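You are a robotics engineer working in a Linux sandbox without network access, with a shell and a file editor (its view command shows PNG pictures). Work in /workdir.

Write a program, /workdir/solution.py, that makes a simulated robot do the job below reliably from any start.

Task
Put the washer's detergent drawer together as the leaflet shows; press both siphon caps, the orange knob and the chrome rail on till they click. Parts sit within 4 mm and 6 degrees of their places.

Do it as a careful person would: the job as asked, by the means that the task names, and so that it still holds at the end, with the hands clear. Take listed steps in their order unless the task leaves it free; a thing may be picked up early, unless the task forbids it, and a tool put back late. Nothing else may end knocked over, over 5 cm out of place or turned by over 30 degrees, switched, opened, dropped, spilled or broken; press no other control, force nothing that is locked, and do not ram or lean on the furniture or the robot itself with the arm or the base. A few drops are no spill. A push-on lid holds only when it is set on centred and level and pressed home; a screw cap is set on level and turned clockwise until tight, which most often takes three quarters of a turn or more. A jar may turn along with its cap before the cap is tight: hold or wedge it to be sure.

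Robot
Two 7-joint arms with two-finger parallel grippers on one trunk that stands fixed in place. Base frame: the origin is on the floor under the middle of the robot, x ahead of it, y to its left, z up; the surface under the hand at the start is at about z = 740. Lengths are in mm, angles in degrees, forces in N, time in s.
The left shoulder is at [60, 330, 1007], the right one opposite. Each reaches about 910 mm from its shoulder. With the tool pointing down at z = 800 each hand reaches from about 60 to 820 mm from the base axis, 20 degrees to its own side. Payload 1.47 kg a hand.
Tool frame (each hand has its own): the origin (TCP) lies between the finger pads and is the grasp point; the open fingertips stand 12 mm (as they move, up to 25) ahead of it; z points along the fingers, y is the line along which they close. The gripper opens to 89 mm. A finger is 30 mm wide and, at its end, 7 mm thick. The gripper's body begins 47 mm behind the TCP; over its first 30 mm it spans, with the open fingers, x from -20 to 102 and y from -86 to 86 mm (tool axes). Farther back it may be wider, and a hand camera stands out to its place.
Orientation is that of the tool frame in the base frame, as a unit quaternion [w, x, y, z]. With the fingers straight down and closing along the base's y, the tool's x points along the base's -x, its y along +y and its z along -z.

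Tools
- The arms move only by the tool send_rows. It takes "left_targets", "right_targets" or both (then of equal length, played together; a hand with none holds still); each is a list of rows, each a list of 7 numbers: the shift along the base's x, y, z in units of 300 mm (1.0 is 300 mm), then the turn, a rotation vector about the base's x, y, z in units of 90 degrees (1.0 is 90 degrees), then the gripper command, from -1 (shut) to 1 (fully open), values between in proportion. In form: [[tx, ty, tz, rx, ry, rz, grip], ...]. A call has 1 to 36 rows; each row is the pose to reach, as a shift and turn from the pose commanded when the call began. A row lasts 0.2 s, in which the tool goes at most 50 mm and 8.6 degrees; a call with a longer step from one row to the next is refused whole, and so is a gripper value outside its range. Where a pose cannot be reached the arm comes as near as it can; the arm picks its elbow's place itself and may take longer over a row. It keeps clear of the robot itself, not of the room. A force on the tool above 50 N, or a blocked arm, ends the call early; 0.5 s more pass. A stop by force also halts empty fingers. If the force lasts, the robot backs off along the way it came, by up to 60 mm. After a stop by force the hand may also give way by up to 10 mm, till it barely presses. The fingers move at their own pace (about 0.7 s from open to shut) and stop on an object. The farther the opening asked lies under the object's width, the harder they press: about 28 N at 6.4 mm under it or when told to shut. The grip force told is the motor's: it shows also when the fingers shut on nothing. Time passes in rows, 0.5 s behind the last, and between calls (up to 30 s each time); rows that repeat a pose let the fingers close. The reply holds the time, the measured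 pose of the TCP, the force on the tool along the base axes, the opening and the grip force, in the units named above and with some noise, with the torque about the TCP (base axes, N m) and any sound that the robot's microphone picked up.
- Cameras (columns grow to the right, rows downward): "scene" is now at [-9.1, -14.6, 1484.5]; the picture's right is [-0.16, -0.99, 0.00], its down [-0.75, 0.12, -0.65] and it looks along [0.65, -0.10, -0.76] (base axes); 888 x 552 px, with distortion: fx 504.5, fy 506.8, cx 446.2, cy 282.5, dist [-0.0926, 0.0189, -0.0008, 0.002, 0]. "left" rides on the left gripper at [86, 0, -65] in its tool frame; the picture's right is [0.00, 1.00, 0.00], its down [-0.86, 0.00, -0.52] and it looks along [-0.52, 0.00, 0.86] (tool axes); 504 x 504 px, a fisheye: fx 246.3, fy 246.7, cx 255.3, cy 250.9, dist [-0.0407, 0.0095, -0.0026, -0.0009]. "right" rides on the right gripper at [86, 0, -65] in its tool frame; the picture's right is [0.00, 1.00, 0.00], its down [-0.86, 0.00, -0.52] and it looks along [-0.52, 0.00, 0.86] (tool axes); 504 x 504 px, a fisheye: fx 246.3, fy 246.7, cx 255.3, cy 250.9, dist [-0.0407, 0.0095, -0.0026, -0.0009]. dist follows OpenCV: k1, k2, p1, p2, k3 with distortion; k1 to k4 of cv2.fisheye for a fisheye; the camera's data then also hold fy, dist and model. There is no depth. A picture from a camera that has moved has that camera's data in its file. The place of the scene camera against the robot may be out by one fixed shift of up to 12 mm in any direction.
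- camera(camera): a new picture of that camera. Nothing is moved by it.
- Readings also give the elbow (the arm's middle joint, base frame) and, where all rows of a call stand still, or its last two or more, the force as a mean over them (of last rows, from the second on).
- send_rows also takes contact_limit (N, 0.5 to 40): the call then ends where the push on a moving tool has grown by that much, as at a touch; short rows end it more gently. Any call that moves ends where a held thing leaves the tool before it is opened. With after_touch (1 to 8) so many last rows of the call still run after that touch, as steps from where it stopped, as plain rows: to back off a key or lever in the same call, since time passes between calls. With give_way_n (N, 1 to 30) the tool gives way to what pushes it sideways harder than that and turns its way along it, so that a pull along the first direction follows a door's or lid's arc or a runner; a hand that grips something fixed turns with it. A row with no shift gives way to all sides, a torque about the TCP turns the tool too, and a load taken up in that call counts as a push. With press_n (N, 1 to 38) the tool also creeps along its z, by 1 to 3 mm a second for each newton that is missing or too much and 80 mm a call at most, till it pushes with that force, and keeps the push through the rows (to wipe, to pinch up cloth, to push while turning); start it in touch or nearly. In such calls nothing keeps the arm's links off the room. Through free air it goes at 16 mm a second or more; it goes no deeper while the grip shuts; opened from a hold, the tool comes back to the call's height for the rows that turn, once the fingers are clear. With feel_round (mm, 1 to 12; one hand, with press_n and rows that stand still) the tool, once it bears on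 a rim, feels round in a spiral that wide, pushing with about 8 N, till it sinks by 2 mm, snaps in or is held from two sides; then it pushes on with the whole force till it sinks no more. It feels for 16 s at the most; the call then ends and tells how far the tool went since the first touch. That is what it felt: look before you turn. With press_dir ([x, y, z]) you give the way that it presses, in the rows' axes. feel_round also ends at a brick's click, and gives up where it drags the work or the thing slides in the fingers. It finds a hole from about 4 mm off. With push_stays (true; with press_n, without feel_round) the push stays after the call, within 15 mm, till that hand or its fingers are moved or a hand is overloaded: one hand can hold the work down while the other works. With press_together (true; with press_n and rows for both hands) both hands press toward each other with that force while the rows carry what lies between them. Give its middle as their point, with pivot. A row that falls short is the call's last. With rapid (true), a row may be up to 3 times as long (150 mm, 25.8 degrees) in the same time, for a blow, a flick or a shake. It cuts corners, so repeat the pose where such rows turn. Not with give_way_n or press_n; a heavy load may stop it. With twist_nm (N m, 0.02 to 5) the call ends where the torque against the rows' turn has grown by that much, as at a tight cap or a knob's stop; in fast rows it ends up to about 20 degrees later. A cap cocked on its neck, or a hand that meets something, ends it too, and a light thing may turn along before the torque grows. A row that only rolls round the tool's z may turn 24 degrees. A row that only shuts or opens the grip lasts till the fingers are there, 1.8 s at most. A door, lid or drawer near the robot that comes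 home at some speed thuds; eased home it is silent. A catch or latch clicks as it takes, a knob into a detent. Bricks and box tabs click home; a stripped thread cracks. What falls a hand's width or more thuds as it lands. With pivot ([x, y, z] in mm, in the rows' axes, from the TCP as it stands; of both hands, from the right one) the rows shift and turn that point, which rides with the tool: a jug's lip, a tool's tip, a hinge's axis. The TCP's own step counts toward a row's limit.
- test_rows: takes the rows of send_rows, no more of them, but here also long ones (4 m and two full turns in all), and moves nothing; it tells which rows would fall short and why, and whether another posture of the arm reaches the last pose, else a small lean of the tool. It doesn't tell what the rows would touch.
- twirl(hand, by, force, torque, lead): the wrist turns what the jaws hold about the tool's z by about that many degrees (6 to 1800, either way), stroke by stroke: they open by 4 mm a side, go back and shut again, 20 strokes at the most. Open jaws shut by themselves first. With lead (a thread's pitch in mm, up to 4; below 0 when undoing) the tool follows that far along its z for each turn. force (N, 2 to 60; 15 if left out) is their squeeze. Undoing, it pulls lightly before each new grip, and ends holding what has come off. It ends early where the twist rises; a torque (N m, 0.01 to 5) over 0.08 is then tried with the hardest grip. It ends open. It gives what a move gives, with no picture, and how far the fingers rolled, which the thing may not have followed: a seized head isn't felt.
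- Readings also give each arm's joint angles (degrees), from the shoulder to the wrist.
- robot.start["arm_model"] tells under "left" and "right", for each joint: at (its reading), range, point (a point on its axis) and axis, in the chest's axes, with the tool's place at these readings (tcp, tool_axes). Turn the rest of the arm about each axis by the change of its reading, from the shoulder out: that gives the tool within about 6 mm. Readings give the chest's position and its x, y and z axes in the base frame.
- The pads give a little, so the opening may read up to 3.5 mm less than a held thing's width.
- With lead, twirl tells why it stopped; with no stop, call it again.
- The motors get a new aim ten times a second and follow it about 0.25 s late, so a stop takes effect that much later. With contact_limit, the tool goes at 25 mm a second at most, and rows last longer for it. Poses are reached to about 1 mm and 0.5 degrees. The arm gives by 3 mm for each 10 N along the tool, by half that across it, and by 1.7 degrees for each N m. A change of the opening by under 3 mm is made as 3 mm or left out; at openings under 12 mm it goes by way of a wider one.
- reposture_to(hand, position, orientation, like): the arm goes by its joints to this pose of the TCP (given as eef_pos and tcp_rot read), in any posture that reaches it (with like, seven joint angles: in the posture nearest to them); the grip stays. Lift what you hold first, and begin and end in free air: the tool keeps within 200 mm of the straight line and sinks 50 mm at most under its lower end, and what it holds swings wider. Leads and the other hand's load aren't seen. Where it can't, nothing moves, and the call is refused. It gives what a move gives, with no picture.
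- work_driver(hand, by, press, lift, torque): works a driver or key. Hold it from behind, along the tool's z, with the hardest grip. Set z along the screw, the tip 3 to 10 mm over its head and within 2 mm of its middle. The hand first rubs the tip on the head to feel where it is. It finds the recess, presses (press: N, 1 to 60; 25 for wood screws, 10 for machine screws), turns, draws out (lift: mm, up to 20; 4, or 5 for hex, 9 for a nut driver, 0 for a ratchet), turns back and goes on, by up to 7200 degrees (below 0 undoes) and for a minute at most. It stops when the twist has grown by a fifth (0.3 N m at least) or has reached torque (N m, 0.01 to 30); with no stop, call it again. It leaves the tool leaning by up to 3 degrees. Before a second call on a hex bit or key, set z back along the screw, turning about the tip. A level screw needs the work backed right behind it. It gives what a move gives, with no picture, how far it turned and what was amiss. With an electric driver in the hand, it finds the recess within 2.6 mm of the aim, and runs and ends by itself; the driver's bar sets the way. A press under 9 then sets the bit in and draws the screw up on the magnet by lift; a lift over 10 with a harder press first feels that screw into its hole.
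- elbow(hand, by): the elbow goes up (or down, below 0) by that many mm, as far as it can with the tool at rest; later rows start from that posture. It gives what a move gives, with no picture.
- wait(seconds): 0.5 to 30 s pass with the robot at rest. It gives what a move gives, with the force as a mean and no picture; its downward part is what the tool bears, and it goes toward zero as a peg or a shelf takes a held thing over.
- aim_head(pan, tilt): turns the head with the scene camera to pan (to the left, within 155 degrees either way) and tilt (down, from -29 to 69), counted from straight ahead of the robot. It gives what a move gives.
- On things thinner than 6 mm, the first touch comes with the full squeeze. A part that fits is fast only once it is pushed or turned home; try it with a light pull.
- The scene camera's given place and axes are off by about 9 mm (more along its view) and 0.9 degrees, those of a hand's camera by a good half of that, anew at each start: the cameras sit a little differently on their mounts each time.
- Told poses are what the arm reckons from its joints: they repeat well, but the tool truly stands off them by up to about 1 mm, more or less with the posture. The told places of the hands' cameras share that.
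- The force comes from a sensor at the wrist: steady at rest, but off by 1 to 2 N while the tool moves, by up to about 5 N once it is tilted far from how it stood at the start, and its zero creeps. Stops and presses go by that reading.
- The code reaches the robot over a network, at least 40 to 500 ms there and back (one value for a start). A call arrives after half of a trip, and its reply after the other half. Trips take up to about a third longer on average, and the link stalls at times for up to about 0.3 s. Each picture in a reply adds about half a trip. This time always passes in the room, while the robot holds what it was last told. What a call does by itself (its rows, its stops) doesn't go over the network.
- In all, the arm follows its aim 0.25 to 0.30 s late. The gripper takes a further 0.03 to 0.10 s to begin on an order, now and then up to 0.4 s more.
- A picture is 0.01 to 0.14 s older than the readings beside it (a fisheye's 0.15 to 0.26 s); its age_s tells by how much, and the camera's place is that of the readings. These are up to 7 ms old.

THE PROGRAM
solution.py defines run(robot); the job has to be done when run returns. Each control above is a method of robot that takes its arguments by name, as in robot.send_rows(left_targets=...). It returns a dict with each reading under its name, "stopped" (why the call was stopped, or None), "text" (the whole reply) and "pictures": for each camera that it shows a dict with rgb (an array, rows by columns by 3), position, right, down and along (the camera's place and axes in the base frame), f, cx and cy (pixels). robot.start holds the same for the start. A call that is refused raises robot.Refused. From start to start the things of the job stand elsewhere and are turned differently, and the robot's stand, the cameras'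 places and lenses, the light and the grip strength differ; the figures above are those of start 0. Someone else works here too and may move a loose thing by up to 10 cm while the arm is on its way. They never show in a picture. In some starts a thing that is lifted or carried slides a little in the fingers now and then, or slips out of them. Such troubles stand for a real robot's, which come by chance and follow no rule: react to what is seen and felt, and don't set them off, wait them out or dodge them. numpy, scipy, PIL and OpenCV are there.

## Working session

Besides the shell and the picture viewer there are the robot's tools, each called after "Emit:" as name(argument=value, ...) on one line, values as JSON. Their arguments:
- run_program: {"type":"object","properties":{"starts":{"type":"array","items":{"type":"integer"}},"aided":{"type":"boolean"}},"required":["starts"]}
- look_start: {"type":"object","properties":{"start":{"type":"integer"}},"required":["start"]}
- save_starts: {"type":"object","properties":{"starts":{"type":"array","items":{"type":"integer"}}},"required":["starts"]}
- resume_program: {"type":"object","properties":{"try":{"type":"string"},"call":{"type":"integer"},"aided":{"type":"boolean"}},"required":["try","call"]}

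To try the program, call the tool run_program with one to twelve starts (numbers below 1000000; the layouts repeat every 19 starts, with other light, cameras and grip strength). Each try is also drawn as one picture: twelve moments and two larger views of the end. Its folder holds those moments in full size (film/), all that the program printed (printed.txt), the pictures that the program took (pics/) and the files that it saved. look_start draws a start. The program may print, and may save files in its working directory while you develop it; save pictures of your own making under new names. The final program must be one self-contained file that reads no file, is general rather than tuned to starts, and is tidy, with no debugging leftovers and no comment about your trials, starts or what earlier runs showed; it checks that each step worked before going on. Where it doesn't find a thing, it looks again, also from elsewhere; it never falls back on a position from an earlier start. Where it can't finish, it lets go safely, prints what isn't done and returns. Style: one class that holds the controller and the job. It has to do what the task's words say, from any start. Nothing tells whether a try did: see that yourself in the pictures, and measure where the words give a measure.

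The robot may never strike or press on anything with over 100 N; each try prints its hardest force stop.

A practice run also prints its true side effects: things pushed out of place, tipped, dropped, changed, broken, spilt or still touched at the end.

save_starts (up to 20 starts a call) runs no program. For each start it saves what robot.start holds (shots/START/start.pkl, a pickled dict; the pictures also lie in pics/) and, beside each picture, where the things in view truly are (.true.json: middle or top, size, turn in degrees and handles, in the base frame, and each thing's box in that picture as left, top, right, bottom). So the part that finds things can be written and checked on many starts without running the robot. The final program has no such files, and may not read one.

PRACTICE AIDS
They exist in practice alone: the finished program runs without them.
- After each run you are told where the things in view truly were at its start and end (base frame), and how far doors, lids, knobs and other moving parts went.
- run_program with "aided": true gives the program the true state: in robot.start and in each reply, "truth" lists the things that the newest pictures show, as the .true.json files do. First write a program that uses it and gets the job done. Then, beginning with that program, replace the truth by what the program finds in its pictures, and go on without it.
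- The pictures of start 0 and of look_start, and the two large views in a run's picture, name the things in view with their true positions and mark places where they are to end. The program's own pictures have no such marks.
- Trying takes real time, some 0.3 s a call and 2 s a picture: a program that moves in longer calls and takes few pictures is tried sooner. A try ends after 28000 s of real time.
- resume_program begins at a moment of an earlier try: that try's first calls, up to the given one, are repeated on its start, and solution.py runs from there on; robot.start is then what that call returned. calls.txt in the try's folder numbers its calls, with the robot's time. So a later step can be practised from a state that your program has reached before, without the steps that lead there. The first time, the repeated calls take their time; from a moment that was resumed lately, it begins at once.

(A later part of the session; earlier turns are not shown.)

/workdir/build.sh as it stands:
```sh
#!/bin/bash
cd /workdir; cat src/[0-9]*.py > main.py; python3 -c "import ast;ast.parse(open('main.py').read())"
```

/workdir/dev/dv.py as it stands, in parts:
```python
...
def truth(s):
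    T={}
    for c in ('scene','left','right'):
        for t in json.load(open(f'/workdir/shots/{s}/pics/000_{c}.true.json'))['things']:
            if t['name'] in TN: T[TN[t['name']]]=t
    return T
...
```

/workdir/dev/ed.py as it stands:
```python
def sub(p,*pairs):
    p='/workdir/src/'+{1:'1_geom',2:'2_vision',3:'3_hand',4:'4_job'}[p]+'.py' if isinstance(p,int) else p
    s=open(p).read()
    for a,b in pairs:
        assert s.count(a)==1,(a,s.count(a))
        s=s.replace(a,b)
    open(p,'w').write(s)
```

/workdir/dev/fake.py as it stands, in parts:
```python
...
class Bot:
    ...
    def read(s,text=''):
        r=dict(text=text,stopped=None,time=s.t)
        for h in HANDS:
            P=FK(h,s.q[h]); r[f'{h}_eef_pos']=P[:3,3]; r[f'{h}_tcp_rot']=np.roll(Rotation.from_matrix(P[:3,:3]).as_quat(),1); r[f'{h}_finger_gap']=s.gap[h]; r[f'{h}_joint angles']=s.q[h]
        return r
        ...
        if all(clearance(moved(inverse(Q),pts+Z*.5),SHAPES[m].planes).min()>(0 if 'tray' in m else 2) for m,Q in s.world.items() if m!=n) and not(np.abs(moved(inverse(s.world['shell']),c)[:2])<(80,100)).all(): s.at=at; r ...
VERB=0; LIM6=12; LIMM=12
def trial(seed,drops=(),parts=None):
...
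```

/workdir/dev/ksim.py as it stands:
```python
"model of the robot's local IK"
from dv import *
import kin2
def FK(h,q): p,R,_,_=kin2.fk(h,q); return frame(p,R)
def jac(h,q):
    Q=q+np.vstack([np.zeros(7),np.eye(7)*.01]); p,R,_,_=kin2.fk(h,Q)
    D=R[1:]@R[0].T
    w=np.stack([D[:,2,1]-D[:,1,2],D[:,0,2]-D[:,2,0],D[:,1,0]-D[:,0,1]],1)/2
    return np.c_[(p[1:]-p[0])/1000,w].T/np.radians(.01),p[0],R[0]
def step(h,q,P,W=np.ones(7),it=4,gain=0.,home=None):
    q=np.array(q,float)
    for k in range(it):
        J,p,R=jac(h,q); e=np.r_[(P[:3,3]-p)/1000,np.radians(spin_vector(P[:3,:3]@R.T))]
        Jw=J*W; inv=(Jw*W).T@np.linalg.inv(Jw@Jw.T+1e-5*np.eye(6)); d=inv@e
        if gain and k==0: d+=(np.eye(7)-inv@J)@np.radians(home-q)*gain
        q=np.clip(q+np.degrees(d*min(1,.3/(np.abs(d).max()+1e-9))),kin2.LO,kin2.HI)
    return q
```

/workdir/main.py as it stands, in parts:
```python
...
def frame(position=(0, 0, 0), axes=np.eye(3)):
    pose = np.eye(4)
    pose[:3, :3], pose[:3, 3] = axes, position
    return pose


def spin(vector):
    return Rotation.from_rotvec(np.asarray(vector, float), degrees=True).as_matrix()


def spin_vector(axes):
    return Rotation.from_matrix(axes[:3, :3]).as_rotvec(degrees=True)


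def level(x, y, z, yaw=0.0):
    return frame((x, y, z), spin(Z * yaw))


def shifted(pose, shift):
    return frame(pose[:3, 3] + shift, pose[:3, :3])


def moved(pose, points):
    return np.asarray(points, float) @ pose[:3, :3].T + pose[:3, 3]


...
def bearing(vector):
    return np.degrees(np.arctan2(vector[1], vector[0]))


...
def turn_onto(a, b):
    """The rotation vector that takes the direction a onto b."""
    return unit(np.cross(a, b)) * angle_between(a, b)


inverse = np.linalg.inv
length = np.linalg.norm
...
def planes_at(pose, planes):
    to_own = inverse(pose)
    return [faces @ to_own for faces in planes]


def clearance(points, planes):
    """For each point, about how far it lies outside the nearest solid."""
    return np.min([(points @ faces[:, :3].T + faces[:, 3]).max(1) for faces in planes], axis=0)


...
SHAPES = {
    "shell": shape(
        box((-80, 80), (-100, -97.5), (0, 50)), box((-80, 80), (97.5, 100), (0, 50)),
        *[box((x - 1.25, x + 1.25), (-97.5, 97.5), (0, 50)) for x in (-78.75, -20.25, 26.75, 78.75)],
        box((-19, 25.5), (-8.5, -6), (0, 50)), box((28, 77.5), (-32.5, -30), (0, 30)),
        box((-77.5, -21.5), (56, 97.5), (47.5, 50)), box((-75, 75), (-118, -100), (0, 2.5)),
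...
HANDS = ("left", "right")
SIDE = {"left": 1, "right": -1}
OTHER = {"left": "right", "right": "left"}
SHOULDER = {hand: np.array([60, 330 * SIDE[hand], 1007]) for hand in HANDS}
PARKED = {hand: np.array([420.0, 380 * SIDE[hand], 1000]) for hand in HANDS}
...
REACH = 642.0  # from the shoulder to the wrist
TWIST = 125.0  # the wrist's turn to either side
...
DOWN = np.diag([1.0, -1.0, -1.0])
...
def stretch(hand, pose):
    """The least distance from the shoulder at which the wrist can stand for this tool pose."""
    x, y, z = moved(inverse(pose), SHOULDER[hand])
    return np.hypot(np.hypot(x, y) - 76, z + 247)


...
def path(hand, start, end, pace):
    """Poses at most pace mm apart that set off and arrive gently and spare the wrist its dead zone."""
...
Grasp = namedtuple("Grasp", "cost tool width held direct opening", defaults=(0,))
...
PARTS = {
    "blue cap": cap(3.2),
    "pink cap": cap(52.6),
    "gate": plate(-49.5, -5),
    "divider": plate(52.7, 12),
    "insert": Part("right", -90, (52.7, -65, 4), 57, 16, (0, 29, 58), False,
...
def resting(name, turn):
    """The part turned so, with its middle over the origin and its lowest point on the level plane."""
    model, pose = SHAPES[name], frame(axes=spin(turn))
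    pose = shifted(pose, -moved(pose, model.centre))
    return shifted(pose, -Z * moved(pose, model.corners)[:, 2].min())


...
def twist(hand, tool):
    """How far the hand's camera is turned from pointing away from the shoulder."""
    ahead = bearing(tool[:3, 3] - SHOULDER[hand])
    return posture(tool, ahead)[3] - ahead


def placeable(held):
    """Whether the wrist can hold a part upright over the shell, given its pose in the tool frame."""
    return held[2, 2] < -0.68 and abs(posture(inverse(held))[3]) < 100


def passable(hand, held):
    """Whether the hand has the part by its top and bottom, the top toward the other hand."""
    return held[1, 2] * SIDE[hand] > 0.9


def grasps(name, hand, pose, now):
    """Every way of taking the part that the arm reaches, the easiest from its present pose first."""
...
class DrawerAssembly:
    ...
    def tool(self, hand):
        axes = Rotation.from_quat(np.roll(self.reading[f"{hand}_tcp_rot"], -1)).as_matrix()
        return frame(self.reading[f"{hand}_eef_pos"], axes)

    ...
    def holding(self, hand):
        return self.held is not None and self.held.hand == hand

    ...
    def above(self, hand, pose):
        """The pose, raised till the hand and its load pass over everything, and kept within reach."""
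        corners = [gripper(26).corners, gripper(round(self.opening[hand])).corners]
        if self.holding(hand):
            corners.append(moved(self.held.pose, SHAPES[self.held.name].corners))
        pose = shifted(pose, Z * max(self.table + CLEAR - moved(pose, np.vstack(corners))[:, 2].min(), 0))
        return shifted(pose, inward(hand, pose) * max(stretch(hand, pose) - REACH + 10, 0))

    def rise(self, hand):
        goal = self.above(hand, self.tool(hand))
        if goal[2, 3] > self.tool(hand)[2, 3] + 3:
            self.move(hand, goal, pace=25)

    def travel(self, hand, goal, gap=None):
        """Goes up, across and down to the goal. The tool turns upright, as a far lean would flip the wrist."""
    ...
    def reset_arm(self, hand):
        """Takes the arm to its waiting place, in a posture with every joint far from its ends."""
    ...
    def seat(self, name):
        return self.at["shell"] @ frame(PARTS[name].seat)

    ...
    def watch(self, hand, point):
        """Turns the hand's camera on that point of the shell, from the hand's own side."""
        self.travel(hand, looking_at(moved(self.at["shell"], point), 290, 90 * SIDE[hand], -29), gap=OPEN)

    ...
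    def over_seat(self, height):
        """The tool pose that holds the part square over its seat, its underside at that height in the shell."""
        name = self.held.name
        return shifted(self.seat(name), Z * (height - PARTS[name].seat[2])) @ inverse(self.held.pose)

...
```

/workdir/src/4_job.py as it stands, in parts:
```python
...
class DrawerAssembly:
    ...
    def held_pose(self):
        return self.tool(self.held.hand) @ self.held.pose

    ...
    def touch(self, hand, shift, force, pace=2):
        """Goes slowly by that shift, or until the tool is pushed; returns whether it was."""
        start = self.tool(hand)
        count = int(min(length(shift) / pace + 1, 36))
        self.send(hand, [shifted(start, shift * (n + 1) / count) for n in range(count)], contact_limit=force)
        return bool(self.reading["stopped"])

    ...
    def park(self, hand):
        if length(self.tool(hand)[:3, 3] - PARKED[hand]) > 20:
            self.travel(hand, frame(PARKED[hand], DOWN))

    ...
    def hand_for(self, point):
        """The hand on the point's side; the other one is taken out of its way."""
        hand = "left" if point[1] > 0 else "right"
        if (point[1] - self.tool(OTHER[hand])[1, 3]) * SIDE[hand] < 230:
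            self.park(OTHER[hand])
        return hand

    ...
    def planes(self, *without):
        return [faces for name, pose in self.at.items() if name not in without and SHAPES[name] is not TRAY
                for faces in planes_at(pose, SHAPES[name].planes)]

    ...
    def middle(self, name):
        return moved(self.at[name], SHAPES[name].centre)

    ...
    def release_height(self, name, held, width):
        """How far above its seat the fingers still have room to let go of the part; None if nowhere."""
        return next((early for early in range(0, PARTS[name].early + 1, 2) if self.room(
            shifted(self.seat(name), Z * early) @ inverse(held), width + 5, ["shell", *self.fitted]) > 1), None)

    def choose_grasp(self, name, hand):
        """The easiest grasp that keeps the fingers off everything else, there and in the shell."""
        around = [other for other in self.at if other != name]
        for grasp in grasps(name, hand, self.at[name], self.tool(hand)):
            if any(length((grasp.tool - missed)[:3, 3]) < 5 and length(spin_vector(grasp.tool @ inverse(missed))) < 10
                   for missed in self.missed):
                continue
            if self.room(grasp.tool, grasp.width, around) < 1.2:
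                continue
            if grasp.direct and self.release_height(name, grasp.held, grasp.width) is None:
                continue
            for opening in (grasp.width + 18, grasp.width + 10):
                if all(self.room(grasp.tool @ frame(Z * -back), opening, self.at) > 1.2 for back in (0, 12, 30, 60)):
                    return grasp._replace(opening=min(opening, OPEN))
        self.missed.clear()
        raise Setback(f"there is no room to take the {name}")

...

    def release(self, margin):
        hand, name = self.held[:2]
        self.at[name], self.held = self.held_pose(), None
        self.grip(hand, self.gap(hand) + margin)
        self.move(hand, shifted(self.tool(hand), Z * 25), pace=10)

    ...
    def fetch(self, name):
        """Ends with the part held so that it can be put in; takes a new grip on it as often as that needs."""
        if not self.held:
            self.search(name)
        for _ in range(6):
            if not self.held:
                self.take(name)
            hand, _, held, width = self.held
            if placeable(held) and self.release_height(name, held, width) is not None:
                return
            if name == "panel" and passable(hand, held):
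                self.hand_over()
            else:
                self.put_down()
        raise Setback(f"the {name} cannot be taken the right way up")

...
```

```bash
cd /workdir && cd dev && python3 - <<'E'
from dv import *
for l in range(19):
    T=truth(l); c=T['shell']['centre']
    def rel(n): return (np.round(np.array(T[n]['centre'][:2])-c[:2]).astype(int).tolist(), round(T[n]['yaw'])) if n in T else None
    print(l,np.round(c[:2]),round(T['shell']['yaw']),*[f'{n[:6]}{rel(n)}' for n in ('left tray','right tray','gate','divider','insert','panel')])
print(list(T))
E
```

```text
0 [677. -59.] -78 left t([-19, 282], -97) right ([-19, -268], -99) gate([33, 216], -97) divide([48, 335], -97) insert([-63, -190], -99) panel([59, -279], -99)
1 [604. -41.] -75 left t([-6, 259], -86) right ([14, -267], -85) gate([58, 203], -86) divide([51, 322], -86) insert([-47, -202], -85) panel([92, -261], -85)
2 [622.  39.] -97 left t([-9, 277], -90) right ([-16, -261], -84) gate([51, 217], -90) divide([52, 337], -90) insert([-77, -197], -84) panel([63, -253], -84)
3 [597. -19.] -82 left t([7, 246], -86) right ([15, -253], -84) gate([71, 190], -86) divide([63, 309], -86) insert([-47, -189], -84) panel([93, -244], -84)
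4 [650. -44.] 96 left t([-1, 250], -89) right None gate([60, 191], -89) divide([58, 311], -89) insert([-47, -197], -91) panel([85, -270], -91)
5 [686. -68.] -91 left tNone right ([25, -275], -95) gate([93, 192], -80) divide([72, 310], -80) insert([-23, -201], -95) panel([104, -282], -95)
6 [576. -14.] 82 left t([25, 246], -90) right None gate([85, 186], -90) divide([85, 306], -90) insert([-23, -193], -84) panel([118, -248], -84)
7 [510. -32.] 94 left t([103, 254], -92) right ([99, -252], -100) gate([161, 191], -92) divide([165, 311], -92) insert([57, -174], -100) panel([176, -266], -100)
8 [608. -16.] 98 left t([13, 244], -87) right ([6, -257], -83) gate([76, 188], -87) divide([69, 308], -87) insert([-57, -194], -83) panel([84, -247], -83)
9 [577. -95.] -96 left t([93, 305], -93) right None gate([150, 242], -93) divide([156, 362], -93) insert([34, -191], -93) panel([163, -269], -93)
10 [ 585. -130.] -90 left t([28, 250], -83) right ([24, -236], -95) gate([95, 197], -83) divide([80, 316], -83) insert([-25, -161], -95) panel([102, -243], -95)
11 [640. -42.] 103 left t([13, 280], -90) right ([17, -259], -82) gate([73, 220], -90) divide([73, 340], -90) insert([-47, -197], -82) panel([95, -249], -82)
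12 [667. -39.] -68 left t([45, 272], -90) right ([47, -270], -86) gate([105, 212], -90) divide([106, 332], -90) insert([-12, -204], -86) panel([126, -265], -86)
13 [648.  76.] -90 left t([26, 241], -86) right ([18, -261], -84) gate([90, 185], -86) divide([82, 305], -86) insert([-43, -197], -84) panel([97, -253], -84)
14 [630.   0.] 91 left t([-21, 286], -94) right None gate([35, 222], -94) divide([44, 341], -94) insert([-70, -169], -96) panel([56, -253], -96)
15 [586. -89.] -109 left t([69, 267], -91) right None gate([128, 206], -91) divide([130, 326], -91) insert([20, -206], -84) panel([160, -261], -84)
16 [609.   1.] -68 left t([11, 267], -85) right ([0, -273], -96) gate([76, 213], -85) divide([66, 332], -85) insert([-48, -198], -96) panel([78, -281], -96)
17 [637. 103.] -92 left tNone right ([24, -278], -93) gate([90, 199], -87) divide([84, 319], -87) insert([-27, -205], -93) panel([102, -283], -93)
18 [603. -22.] -109 left t([15, 274], -95) right None gate([70, 209], -95) divide([80, 329], -95) insert([-41, -202], -90) panel([92, -272], -90)
['shell', 'gate', 'divider', 'insert', 'cover', 'panel', 'blue cap', 'pink cap', 'knob', 'rail', 'left tray']
```

```bash
cd /workdir && python3 - <<'E'
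import sys; sys.path.insert(0,'dev')
from ed import sub
sub(3,("            if far > REACH or pitch > 30 and (far > 450 or turn > 100):\n",
"            if far > REACH or pitch > 30 and not (near > 340 and 60 < turn < 110):\n"))
sub(4,("SIDE[hand] < 230:","SIDE[hand] < 330:"),
("""        needed = np.ptp(model.corners, axis=0).max() / 2 + 60
        spot = max((self.bench + Y * SIDE[hand] * way for way in range(190, 340, 20)),
                   key=lambda spot: min(clearance(np.array([spot + 5 * Z]), self.planes())[0], needed))
""","""        spot = self.bare_spot(hand, np.ptp(model.corners, axis=0).max() / 2 + 45)
"""),
("""        else:
            turn = (-90 if name == "panel" else 100) * SIDE[hand] - bearing(part[:3, 2])
""","""        elif name == "panel":
            turn = -90 * SIDE[hand] - bearing(part[:3, 2])
        else:
            turn = bearing(spot - SHOULDER[hand]) + 100 * SIDE[hand] - bearing(part[:3, 2])
"""),
("        self.hand_for(spot)\n","        self.park(OTHER[hand])\n"),
("""    def put_down(self):
""","""    def bare_spot(self, hand, radius):
        \"\"\"A place with that much room round it: between the trays, where the wrist leans best, or beside the shell.\"\"\"
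        between = np.mean([self.at[f"{side} tray"][1, 3] for side in HANDS]) - self.bench[1]
        offsets = [(x, between + y * SIDE[hand]) for x, y in product((170, 200, 230), (30, 0, 60, -30))]
        spots = [self.bench + (x, y, 0) for x, y in offsets + [(0, y * SIDE[hand]) for y in range(190, 340, 20)]]
        taken = [faces for name, pose in self.at.items() for faces in planes_at(pose, SHAPES[name].planes)]
        return max((spot for spot in spots if stretch(hand, frame(spot + 60 * Z, DOWN)) < REACH - 20),
                   key=lambda spot: min(clearance(np.array([spot + 3 * Z]), taken)[0], radius))

    def put_down(self):
"""))
sub(4,("""        hand = self.hand_for(self.middle(name))
        grasp = self.choose_grasp(name, hand)
""","""        hand = self.hand_for(self.middle(name), self.last_holder.get(name))
        grasp = self.choose_grasp(name, hand)
""")) if 0 else None
E
./build.sh; grep -n "hand_for" src/4_job.py
```

```text
132:    def hand_for(self, point):
293:        hand = self.hand_for(centre)
348:        hand = self.hand_for(self.middle("shell"))
442:        hand = self.hand_for(self.middle(name))
674:                    self.find_shell(OTHER[self.held.hand] if self.held else self.hand_for(self.middle("shell")))
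```

```bash
cd /workdir && python3 - <<'E'
import sys; sys.path.insert(0,'dev')
from ed import sub
sub(3,('"cost tool width held direct opening"','"cost hand tool width held direct opening"'),
('''"""Every way of taking the part that the arm reaches, the easiest from its present pose first."""''','''"""Every way of taking the part that the arm reaches, with its cost from the tool's present pose."""'''),
("            effort = cost + 0.5 * abs(pitch) + 5 * min(abs(roll), 10) + 0.05 * turn + 0.5 * max(200 - near, 0)\n            effort += 0.05 * length(spin_vector(tool @ inverse(now)))\n",
"            effort = cost + 0.5 * abs(pitch) + 5 * min(abs(roll), 10) + 0.05 * turn + 0.5 * max(200 - near, 0)\n            effort += 0.05 * length(spin_vector(tool @ inverse(now))) - 0.2 * SIDE[hand] * middle[1]\n"),
("""            found += [Grasp(total + 3 * (9 - depth), tool @ frame(Z * depth), width, shifted(held, Z * -depth), direct)
                      for (total, direct), depth in product(options, (9, 6, 3))]
    return sorted(found, key=lambda grasp: grasp.cost)
""","""            found += [Grasp(total - 3 * depth, hand, tool @ frame(Z * depth), width, shifted(held, Z * -depth), direct)
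                      for (total, direct), depth in product(options, (9, 6, 3))]
    return found
"""))
sub(4,("""    def hand_for(self, point):
        \"\"\"The hand on the point's side; the other one is taken out of its way.\"\"\"
        hand = "left" if point[1] > 0 else "right"
        if (point[1] - self.tool(OTHER[hand])[1, 3]) * SIDE[hand] < 330:
            self.park(OTHER[hand])
        return hand
""","""    def make_way(self, hand, point):
        \"\"\"Takes the other hand away if it is near where this one is to work.\"\"\"
        if (point[1] - self.tool(OTHER[hand])[1, 3]) * SIDE[hand] < 330:
            self.park(OTHER[hand])

    def hand_for(self, point):
        \"\"\"The hand on the point's side, with its way made clear.\"\"\"
        hand = "left" if point[1] > 0 else "right"
        self.make_way(hand, point)
        return hand
"""),
("""    def choose_grasp(self, name, hand):""","""    def choose_grasp(self, name, hands):"""),
("""        for grasp in grasps(name, hand, self.at[name], self.tool(hand)):
""","""        options = [grasp for hand in hands for grasp in grasps(name, hand, self.at[name], self.tool(hand))]
        for grasp in sorted(options, key=lambda grasp: grasp.cost):
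"""),
("""        hand = self.hand_for(self.middle(name))
        grasp = self.choose_grasp(name, hand)
        try:
""","""        grasp = self.choose_grasp(name, HANDS)
        hand = grasp.hand
        self.make_way(hand, self.middle(name))
        try:
"""),
("                grasp = self.choose_grasp(name, hand)\n","                grasp = self.choose_grasp(name, [hand])\n"))
E
./build.sh; sed -i 's/LIM6=12; LIMM=12/LIM6=7; LIMM=15/' dev/fake.py
cat > fk.sh <<'E'
#!/bin/bash
# fk.sh first last [parts] [drops]: fake runs on two cpus
m=$(( ($1+$2)/2 )); cd /workdir
OMP_NUM_THREADS=1 python3 dev/fake.py $1 $m $3 $4 > /tmp/f1.txt 2>&1 &
OMP_NUM_THREADS=1 python3 dev/fake.py $m $2 $3 $4 > /tmp/f2.txt 2>&1; wait
cat /tmp/f1.txt /tmp/f2.txt | sed -E 's/ +short (left|right) reset_arm<prepare \[[^]]*\] \[[^]]*\]//; s/array//g; s/ +/ /g; s/\. / /g' | grep -v '^ *$' | cut -c1-200
E
chmod +x fk.sh; ./fk.sh 0 38
```

```text
0 bench 408 t=614 lifts 10 minJ6 10 margin 29 cpu 6 hands near travel<put_in 21 left [ 589 2 887 -114 -0 -14.] [ 411 -108 940 -90 0 29.]
1 bench 362 t=599 lifts 10 minJ6 8 margin 23 cpu 6 hands near travel<put_in 15 left [ 544 8 880 -116 -0 -27.] [415 -77 940 -90 0 29.]
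2 bench 375 t=629 lifts 11 minJ6 8 margin 24 cpu 6
3 bench 383 t=647 lifts 11 minJ6 9 margin 25 cpu 6 hands near travel<put_in 25 left [542 32 894 -98 -0 4.] [ 386 -109 940 -90 0 29.]
4 bench 404 t=645 lifts 11 minJ6 10 margin 30 cpu 7 hands near travel<put_in 18 left [ 585 0 883 -114 -0 -21.] [408 -97 940 -90 0 29.]
5 bench 445 t=655 lifts 11 minJ6 13 margin 32 cpu 7
 hands near travel<put_in 21 left [ 626 -31 873 -115 -0 -41.] [448 -84 940 -90 0 29.]
 hands near travel<watch<put_in 25 left [456 300 972 42 0 13.] [605 -28 866 -70 0 -55.]
6 bench 373 t=638 lifts 11 minJ6 9 margin 25 cpu 6
 hands near travel<put_in 24 left [531 35 894 -98 -0 4.] [ 376 -104 940 -90 0 29.]
 short right release<put_in [-34 -4 73 140 6 41 35.] [376 -73 845 0 -0 0.]
7 bench 358 t=614 lifts 10 minJ6 8 margin 21 cpu 6 hands near travel<put_in 21 left [ 539 23 883 -115 -0 -21.] [361 -80 940 -90 0 29.]
8 bench 379 t=649 lifts 11 minJ6 11 margin 21 cpu 6
 hands near travel<take<fetch 19 right [525 68 864 -68 0 -45.] [ 420 380 1000 0 -0 -0.]
 hands near travel<watch<put_in 21 left [408 328 981 28 0 9.] [539 32 867 -68 0 -45.]
 hands near travel<put_in 2 right [539 32 869 -68 0 -42.] [382 214 940 90 -0 29.]
9 bench 415 t=641 lifts 11 minJ6 10 margin 30 cpu 6 hands near travel<put_in 22 left [ 596 -21 880 -116 -0 -27.] [ 418 -107 940 -90 0 29.]
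10 bench 356 t=639 lifts 11 minJ6 8 margin 20 cpu 6 hands near travel<put_in 22 left [ 540 -71 869 -122 -0 -47.] [ 359 -111 940 -90 0 29.]
11 bench 427 t=646 lifts 11 minJ6 10 margin 33 cpu 6 hands near travel<put_in 22 left [ 606 23 890 -112 0 -8.] [430 -97 940 -90 0 29.]
12 bench 445 t=638 lifts 11 minJ6 12 margin 31 cpu 6 hands near travel<put_in 24 left [ 625 16 880 -111 -0 -27.] [448 -77 940 -90 0 29.]
13 bench 414 t=639 lifts 11 minJ6 10 margin 31 cpu 6
14 bench 356 t=596 lifts 9 minJ6 8 margin 23 cpu 5
 short right travel<look_for<search<fetch [-73 -16 79 121 35 70 44.] [ 471 -188 929 -55 0 18.]
 Setback: the right hand does not reach that far.
15 bench 419 t=643 lifts 11 minJ6 10 margin 20 cpu 6 hands near travel<put_in 25 left [ 601 -37 869 -116 -0 -47.] [422 -83 940 -90 0 29.]
16 bench 367 t=612 lifts 10 minJ6 9 margin 24 cpu 6
17 bench 416 t=582 lifts 9 minJ6 10 margin 30 cpu 5
18 bench 384 t=638 lifts 11 minJ6 8 margin 19 cpu 6 hands near travel<put_in 23 left [ 564 33 890 -113 -0 -8.] [387 -88 940 -90 0 29.]
19 bench 416 t=602 lifts 10 minJ6 10 margin 31 cpu 6 hands near travel<put_in 20 left [ 596 2 876 -114 -0 -34.] [468 -78 940 -90 0 29.]
20 bench 370 t=615 lifts 10 minJ6 8 margin 23 cpu 5
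 hands near travel<watch<put_in 22 right [374 -99 940 -90 -0 29.] [552 157 865 50 -0 -55.]
 hands near travel<put_in 24 left [ 552 9 883 -116 -0 -21.] [423 -99 940 -90 0 29.]
21 bench 357 t=637 lifts 11 minJ6 8 margin 22 cpu 6
22 bench 373 t=635 lifts 11 minJ6 9 margin 23 cpu 6 hands near travel<put_in 25 left [522 32 894 -92 -0 6.] [ 376 -111 940 -90 0 29.]
23 bench 413 t=579 lifts 9 minJ6 10 margin 28 cpu 5
24 bench 445 t=647 lifts 11 minJ6 13 margin 35 cpu 6
 hands near travel<put_in 22 left [ 626 -31 876 -115 -0 -34.] [ 448 -102 940 -90 0 29.]
 hands near travel<watch<put_in 18 left [456 291 972 42 0 13.] [605 -28 867 -70 0 -55.]
25 bench 386 t=583 lifts 9 minJ6 9 margin 25 cpu 5 hands near travel<put_in 21 right [561 123 869 103 0 -47.] [389 170 940 90 -0 29.]
26 bench 362 t=696 lifts 12 minJ6 8 margin 24 cpu 7
 hands near travel<put_in 23 left [ 540 23 894 -112 0 1.] [ 366 -109 940 -90 0 29.]
 short right release<put_in [-42 -4 82 143 6 38 35.] [366 -77 836 0 -0 0.]
 Setback: the right hand does not reach that far.
27 bench 366 t=639 lifts 10 minJ6 9 margin 24 cpu 6
 hands near travel<put_in 25 left [ 546 31 895 -114 0 -0.] [ 418 -106 940 -90 0 29.]
 short right travel<take<fetch [-80 -0 86 136 -7 19 13.] [ 575 -273 910 -0 -0 -24.]
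 Setback: the right hand does not reach that far.
 short right reset_arm<stand_back [-63 -10 70 138 17 21 -6.] [ 564 -281 922 -0 0 -25.]
 hands near travel<press 24 right [418 -85 861 87 -0 -0.] [418 59 941 90 -0 29.]
28 bench 415 t=634 lifts 11 minJ6 10 margin 32 cpu 6 hands near travel<put_in 24 left [ 597 -21 873 -115 -0 -41.] [419 -80 940 -90 0 29.]
29 bench 387 t=632 lifts 11 minJ6 8 margin 26 cpu 6 hands near travel<put_in 21 left [ 571 -70 866 -120 -0 -52.] [391 -97 940 -90 0 29.]
30 bench 423 t=615 lifts 10 minJ6 10 margin 32 cpu 6 hands near travel<put_in 24 left [ 603 23 890 -112 0 -8.] [ 476 -101 940 -90 0 29.]
31 bench 445 t=609 lifts 10 minJ6 12 margin 30 cpu 5 hands near travel<put_in 24 left [ 625 16 893 -111 0 -3.] [ 498 -117 940 -90 0 29.]
32 bench 439 t=610 lifts 10 minJ6 10 margin 35 cpu 5
33 bench 370 t=637 lifts 11 minJ6 8 margin 25 cpu 6
34 bench 443 t=638 lifts 11 minJ6 10 margin 21 cpu 7 hands near travel<put_in 23 left [ 624 -37 869 -115 -0 -47.] [446 -81 940 -90 0 29.]
35 bench 375 t=673 lifts 11 minJ6 9 margin 26 cpu 6
 hands near travel<take<fetch 16 right [520 88 864 -67 0 -43.] [ 420 380 1000 0 -0 -0.]
 hands near take<fetch 21 right [521 85 807 -67 0 -45.] [ 420 380 1000 0 -0 -0.]
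 hands near rise<put_in 17 right [535 52 841 -67 0 -45.] [ 420 380 1000 0 -0 -0.]
 hands near travel<watch<put_in 24 left [419 374 998 3 0 1.] [535 52 867 -67 0 -45.]
 hands near travel<put_in -18 right [535 52 869 -67 0 -42.] [379 191 940 90 -0 29.]
 short left travel<look_for<search<fetch [-44 -5 91 135 4 42 44.] [358 18 870 0 0 -3.]
 Setback: the left hand does not reach that far.
36 bench 439 t=621 lifts 10 minJ6 10 margin 35 cpu 6
37 bench 373 t=615 lifts 10 minJ6 8 margin 19 cpu 6 hands near travel<put_in 24 left [ 554 33 890 -114 0 -8.] [426 -90 940 -90 0 29.]
```

```bash
cd /workdir && python3 - <<'E'
import sys; sys.path.insert(0,'dev')
from ed import sub
sub(3,("            if far > REACH or pitch > 30 and not (near > 340 and 60 < turn < 110):\n",
"""            may_lean = near > 340 and 60 < turn < 110 and moved(tool, Z * -250)[1] * SIDE[hand] > 0
            if far > REACH or pitch > 30 and not may_lean:
"""))
sub(4,("""            self.travel(hand, frame(PARKED[hand], DOWN))

""","""            self.travel(hand, frame(PARKED[hand], DOWN))
        self.straighten(hand)

    def straighten(self, hand):
        \"\"\"Resets an idle arm whose elbow has drifted to one side.\"\"\"
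        if abs(self.reading[f"{hand}_joint angles"][2]) > 40 and not self.holding(hand):
            self.rise(hand)
            self.reset_arm(hand)

"""),
("""< 330:
            self.park(OTHER[hand])
""","""< 330:
            self.park(OTHER[hand])
        self.straighten(hand)
"""),
("""        self.rise(hand)
        self.watch(watcher, (*part.seat[:2], part.entry + 15))
        self.travel(hand, self.above(hand, self.over_seat(part.entry)))
""","""        self.park(watcher)
        self.travel(hand, self.above(hand, self.over_seat(part.entry)))
        self.watch(watcher, (*part.seat[:2], part.entry + 15))
"""))
E
./build.sh;  ./fk.sh 0 38
```

```text
0 bench 408 t=677 lifts 11 minJ6 10 margin 29 cpu 7
1 bench 362 t=625 lifts 10 minJ6 8 margin 23 cpu 6
2 bench 375 t=657 lifts 11 minJ6 8 margin 25 cpu 6
3 bench 383 t=663 lifts 11 minJ6 9 margin 25 cpu 6
4 bench 404 t=671 lifts 11 minJ6 10 margin 30 cpu 7
5 bench 445 t=971 lifts 13 minJ6 14 margin 0 cpu 8
 short right line_up<put_in [ 29 77 3 14 22 126 39.] [490 40 873 -0 -0 44.]
 Setback: the right hand does not reach that far.
 short right reset_arm<stand_back [ 28 88 5 -3 24 138 44.] [473 10 894 -0 -0 44.]
 short right line_up<put_in [ 28 76 16 16 11 124 40.] [490 40 873 -0 -0 44.]
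 short right reset_arm<stand_back [ 30 88 16 -3 12 139 43.] [472 10 894 -0 -0 44.]
 short right travel<put_down<inspect [ 29 85 16 -3 12 136 42.] [480 13 890 -0 -0 44.]
 short right reset_arm<stand_back [ 29 88 16 -3 12 140 42.] [473 -3 893 -0 -1 45.]
 margin ('right', 'reset_arm<stand_back', ([ 28., 88., 5., -3., 24., 138., 44.]), ([461., 5., 868., -1., -4., 50.]))
6 bench 373 t=656 lifts 11 minJ6 9 margin 25 cpu 6
7 bench 358 t=633 lifts 10 minJ6 8 margin 21 cpu 6
8 bench 379 t=684 lifts 12 minJ6 9 margin 27 cpu 7
9 bench 415 t=666 lifts 11 minJ6 10 margin 30 cpu 6
10 bench 356 t=662 lifts 11 minJ6 8 margin 20 cpu 6
11 bench 427 t=671 lifts 11 minJ6 10 margin 33 cpu 6
12 bench 445 t=664 lifts 11 minJ6 12 margin 31 cpu 6
13 bench 414 t=664 lifts 11 minJ6 10 margin 32 cpu 6
14 bench 356 t=606 lifts 9 minJ6 8 margin 23 cpu 5
15 bench 419 t=666 lifts 11 minJ6 10 margin 20 cpu 6
16 bench 367 t=643 lifts 10 minJ6 9 margin 24 cpu 6
17 bench 416 t=611 lifts 9 minJ6 10 margin 31 cpu 5
18 bench 384 t=663 lifts 11 minJ6 8 margin 19 cpu 6
19 bench 416 t=628 lifts 10 minJ6 10 margin 31 cpu 6
20 bench 370 t=634 lifts 10 minJ6 8 margin 23 cpu 6
21 bench 357 t=672 lifts 11 minJ6 8 margin 22 cpu 6
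22 bench 373 t=650 lifts 11 minJ6 9 margin 23 cpu 6
23 bench 413 t=610 lifts 9 minJ6 10 margin 28 cpu 5
24 bench 445 t=620 lifts 5 minJ6 17 margin 33 cpu 4
 short right line_up<put_in [ 30 66 2 35 19 114 33.] [507 37 862 -0 0 41.]
 Setback: the right hand does not reach that far.
 short right line_up<put_in [ 25 66 16 37 9 112 37.] [507 37 862 -0 0 41.]
 short right travel<put_down<inspect [ 12 67 12 33 3 119 21.] [ 581 -134 862 0 0 41.]
 short right travel<put_down<inspect [ 13 67 7 33 6 120 20.] [ 581 -134 862 0 0 41.]
 short right travel<put_down [ 13 67 8 33 5 120 20.] [ 581 -134 862 0 0 41.]
 Not done: pink cap, gate, divider, insert, cover, knob, panel, rail.
25 bench 386 t=599 lifts 9 minJ6 9 margin 25 cpu 5
26 bench 362 t=672 lifts 11 minJ6 8 margin 24 cpu 7
27 bench 366 t=639 lifts 10 minJ6 9 margin 24 cpu 6
28 bench 415 t=660 lifts 11 minJ6 10 margin 32 cpu 6
29 bench 387 t=654 lifts 11 minJ6 8 margin 26 cpu 6
30 bench 423 t=640 lifts 10 minJ6 10 margin 32 cpu 6
31 bench 445 t=628 lifts 10 minJ6 12 margin 30 cpu 6
32 bench 439 t=628 lifts 10 minJ6 10 margin 35 cpu 6
33 bench 370 t=655 lifts 11 minJ6 8 margin 25 cpu 6
34 bench 443 t=666 lifts 11 minJ6 11 margin 21 cpu 7
35 bench 375 t=697 lifts 12 minJ6 9 margin 0 cpu 7
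 margin ('left', 'reset_arm<straighten<make_way<take<fetch', ([ -46., -26., 34., 132., 11., 71., -175.]), ([ 420., 380., 1000., -157., -4., 0.]))
36 bench 439 t=639 lifts 10 minJ6 10 margin 35 cpu 5
37 bench 373 t=633 lifts 10 minJ6 8 margin 19 cpu 6
```

```bash
cd /workdir && python3 - <<'E'
import sys; sys.path.insert(0,'dev')
from ed import sub
s=open('src/4_job.py').read()
a=s.index("    def bare_spot("); b=s.index("    def release(self, margin)")
s=s[:a]+'''    def laid_at(self, spot):
        """The tool pose that has the held part just over the spot, turned as it is best taken again."""
        hand, name, held, _ = self.held
        model, part = SHAPES[name], self.held_pose()
        rest = min((resting(name, turn) @ level(0, 0, 0, half) for turn in PARTS[name].rests for half in (0, 180)),
                   key=lambda pose: length(pose[2, :3] - part[2, :3]))
        if PARTS[name].supplied is not None or abs(rest[2, 2]) > 0.8:
            part = frame(axes=spin(turn_onto(part[:3, :3] @ rest[2, :3], Z))) @ part
        if abs(part[2, 2]) > 0.8:
            turn = -bearing(part[:3, 0])
        elif name == "panel":
            turn = -90 * SIDE[hand] - bearing(part[:3, 2])
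        else:
            turn = bearing(spot - SHOULDER[hand]) + 100 * SIDE[hand] - bearing(part[:3, 2])
        wanted = twist(hand, frame(spot, spin(Z * turn) @ (part @ inverse(held))[:3, :3]))
        goal = frame(axes=spin(Z * (turn + np.clip(wanted, -TWIST, TWIST) - wanted))) @ part
        goal = shifted(goal, spot - moved(goal, model.centre))
        return shifted(goal, Z * (self.table + 14 - moved(goal, model.corners)[:, 2].min())) @ inverse(held)

    def put_down(self):
        """Puts any held part on the bare table: between the trays, where the wrist leans best, or by the shell."""
        if not self.held:
            return
        hand, radius = self.held.hand, np.ptp(SHAPES[self.held.name].corners, axis=0).max() / 2 + 45
        between = np.mean([self.at[f"{side} tray"][1, 3] for side in HANDS]) - self.bench[1]
        offsets = [(x, between + y * SIDE[hand]) for x, y in product((170, 200, 230), (30, 0, 60, -30))]
        spots = [self.bench + (x, y, 0) for x, y in offsets + [(0, y * SIDE[hand]) for y in range(190, 340, 20)]]
        taken = [faces for name, pose in self.at.items() for faces in planes_at(pose, SHAPES[name].planes)]
        spot = max(spots, key=lambda spot: (stretch(hand, self.laid_at(spot)) < REACH - 15,
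                                            min(clearance(np.array([spot + 3 * Z]), taken)[0], radius)))
        self.park(OTHER[hand])
        self.travel(hand, self.laid_at(spot))
        self.touch(hand, Z * -22, 2)
        self.release(16)

'''+s[b:]
open('src/4_job.py','w').write(s)
sub(4,("""    def choose_grasp(""","""    def can_put_in(self, hand, name, held, width):
        return (placeable(held) and stretch(hand, self.seat(name) @ inverse(held)) < REACH - 20
                and self.release_height(name, held, width) is not None)

    def choose_grasp("""),
("if grasp.direct and self.release_height(name, grasp.held, grasp.width) is None:","if grasp.direct and not self.can_put_in(grasp.hand, name, grasp.held, grasp.width):"),
("            if placeable(held) and self.release_height(name, held, width) is not None:\n","            if self.can_put_in(*self.held):\n"),
("            hand, _, held, width = self.held\n            if self.can","            if self.can"),
("passable(hand, held):\n                self.hand_over","passable(self.held.hand, self.held.pose):\n                self.hand_over"))
E
./build.sh;  ./fk.sh 0 76 | grep -v -E 'cpu [0-9]+ *$' ; cat /tmp/f1.txt /tmp/f2.txt | grep bench | awk '{print $6, $8, $10}' | sort -n -k3 | head -5
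```

```text
 Setback: the pink cap cannot be taken the right way up.
 Not done: pink cap, gate, divider, insert, cover, knob, panel, rail.
 Setback: the pink cap cannot be taken the right way up.
 Not done: pink cap, gate, divider, insert, cover, knob, panel, rail.
 margin ('left', 'reset_arm<straighten<make_way<take<fetch', ([ -46., -26., 34., 132., 11., 71., -175.]), ([ 420., 380., 1000., -157., -4., 0.]))
60 bench 375 t=626 lifts 10 minJ6 9 margin 23 cpu 6 hands near travel<take<fetch 23 left [522 181 804 64 -0 -55.] [ 378 -119 940 -90 0 29.]
12 9 0
11 11 17
74 15 17
74 17 17
10 8 19
```

```bash
cd /workdir; grep -B1 "cannot be" /tmp/f1.txt /tmp/f2.txt | cut -c1-150; OMP_NUM_THREADS=1 python3 dev/fake.py 5 6 -v | head -12 | cut -c1-200
```

```text
/tmp/f1.txt-5 bench 445 t=2220 lifts 74 minJ6 15 margin 17 cpu 48
/tmp/f1.txt: Setback: the pink cap cannot be taken the right way up.
--
/tmp/f1.txt-24 bench 445 t=2223 lifts 74 minJ6 17 margin 17 cpu 48
/tmp/f1.txt: Setback: the pink cap cannot be taken the right way up.
5 bench 445 t=2220 lifts 74 minJ6 15 margin 17 cpu 35
   grasp blue cap left [672. 166. 774.  19.  -0.  -0.] 26 [14. 45.  2. 85. -2. 51. 35.]
   grasp blue cap left [ 626.  -31.  769. -115.   -0.  -55.] 26 [  -9.   75.   48.   65.    8.   62. -106.]
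   grasp pink cap left [738. 270. 776. -35.  -1.  -0.] 54 [ -0.  56.   8.  64.  -7.  61. -27.]
   grasp pink cap right [609. -39. 770. -70.   0.   0.] 26 [ 15.  44.  16.  88. -15.  50. 106.]
   grasp pink cap right [ 618. -132.  770.  101.    0.    0.] 26 [ 14.  38.   7.  98.  -6.  45. -78.]
   grasp pink cap right [ 618. -132.  770.  101.   -0.    0.] 26 [ 14.  38.   7.  98.  -6.  45. -78.]
 Setback: the pink cap cannot be taken the right way up.
   grasp pink cap right [ 618. -132.  770.  -79.    0.   -0.] 26 [ 13.  38.   8.  98.  -7.  45. 103.]
   grasp pink cap right [ 618. -132.  770.  -79.   -0.    0.] 26 [ 13.  38.   8.  98.  -7.  45. 103.]
   grasp pink cap right [ 618. -132.  770.  -79.    0.    0.] 26 [ 13.  38.   8.  98.  -7.  45. 103.]
   grasp pink cap right [ 618. -132.  770.  -79.   -0.   -0.] 26 [ 13.  38.   8.  98.  -7.  45. 103.]
```

```bash
cd /workdir && python3 - <<'E'
import sys; sys.path.insert(0,'dev')
from ed import sub
sub(3,("""            options = [(effort + (250 if name == "panel" and passable(hand, held) else 300), False)] * (pitch < 30)
""","""            detour = 250 if name == "panel" and passable(hand, held) else 300 if hand == PARTS[name].side else 400
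            options = [(effort + detour, False)] * (pitch < 30)
"""),
("# tray: on which side it is supplied. supplied:","# side: that of its tray and of the hand it is meant for. supplied:"),
('"tray supplied seat','"side supplied seat'))
sub(4,("""        model, part = SHAPES[name], self.held_pose()
        rest = min(""","""        model, part, side = SHAPES[name], self.held_pose(), PARTS[name].side
        rest = min("""),
("bearing(spot - SHOULDER[hand]) + 100 * SIDE[hand] -","bearing(spot - SHOULDER[side]) + 100 * SIDE[side] -"),
("""        hand, radius = self.held.hand, np.ptp(SHAPES[self.held.name].corners, axis=0).max() / 2 + 45
""","""        hand, name = self.held[:2]
        sign, radius = SIDE[PARTS[name].side], np.ptp(SHAPES[name].corners, axis=0).max() / 2 + 45
"""),
("between + y * SIDE[hand])","between + y * sign)"),("[(0, y * SIDE[hand]) for y","[(0, y * sign) for y"),
("taken = [faces for name, pose in self.at.items() for faces in planes_at(pose, SHAPES[name].planes)]","taken = [faces for other, pose in self.at.items() for faces in planes_at(pose, SHAPES[other].planes)]"),
("else part.tray == hand","else part.side == hand"),("PARTS[name].tray} tray","PARTS[name].side} tray"))
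E
./build.sh;  ./fk.sh 0 76 | grep -v -E 'cpu [0-9]+ *$' ; cat /tmp/f1.txt /tmp/f2.txt | grep bench | awk '{print $6}' | sort -n | uniq -c
```

```text
 margin ('left', 'reset_arm<straighten<make_way<take<fetch', ([ -46., -26., 34., 132., 11., 71., -175.]), ([ 420., 380., 1000., -157., -4., 0.]))
60 bench 375 t=626 lifts 10 minJ6 9 margin 23 cpu 5 hands near travel<take<fetch 23 left [522 181 804 64 -0 -55.] [ 378 -119 940 -90 0 29.]
      4 9
     24 10
     42 11
      6 12
```

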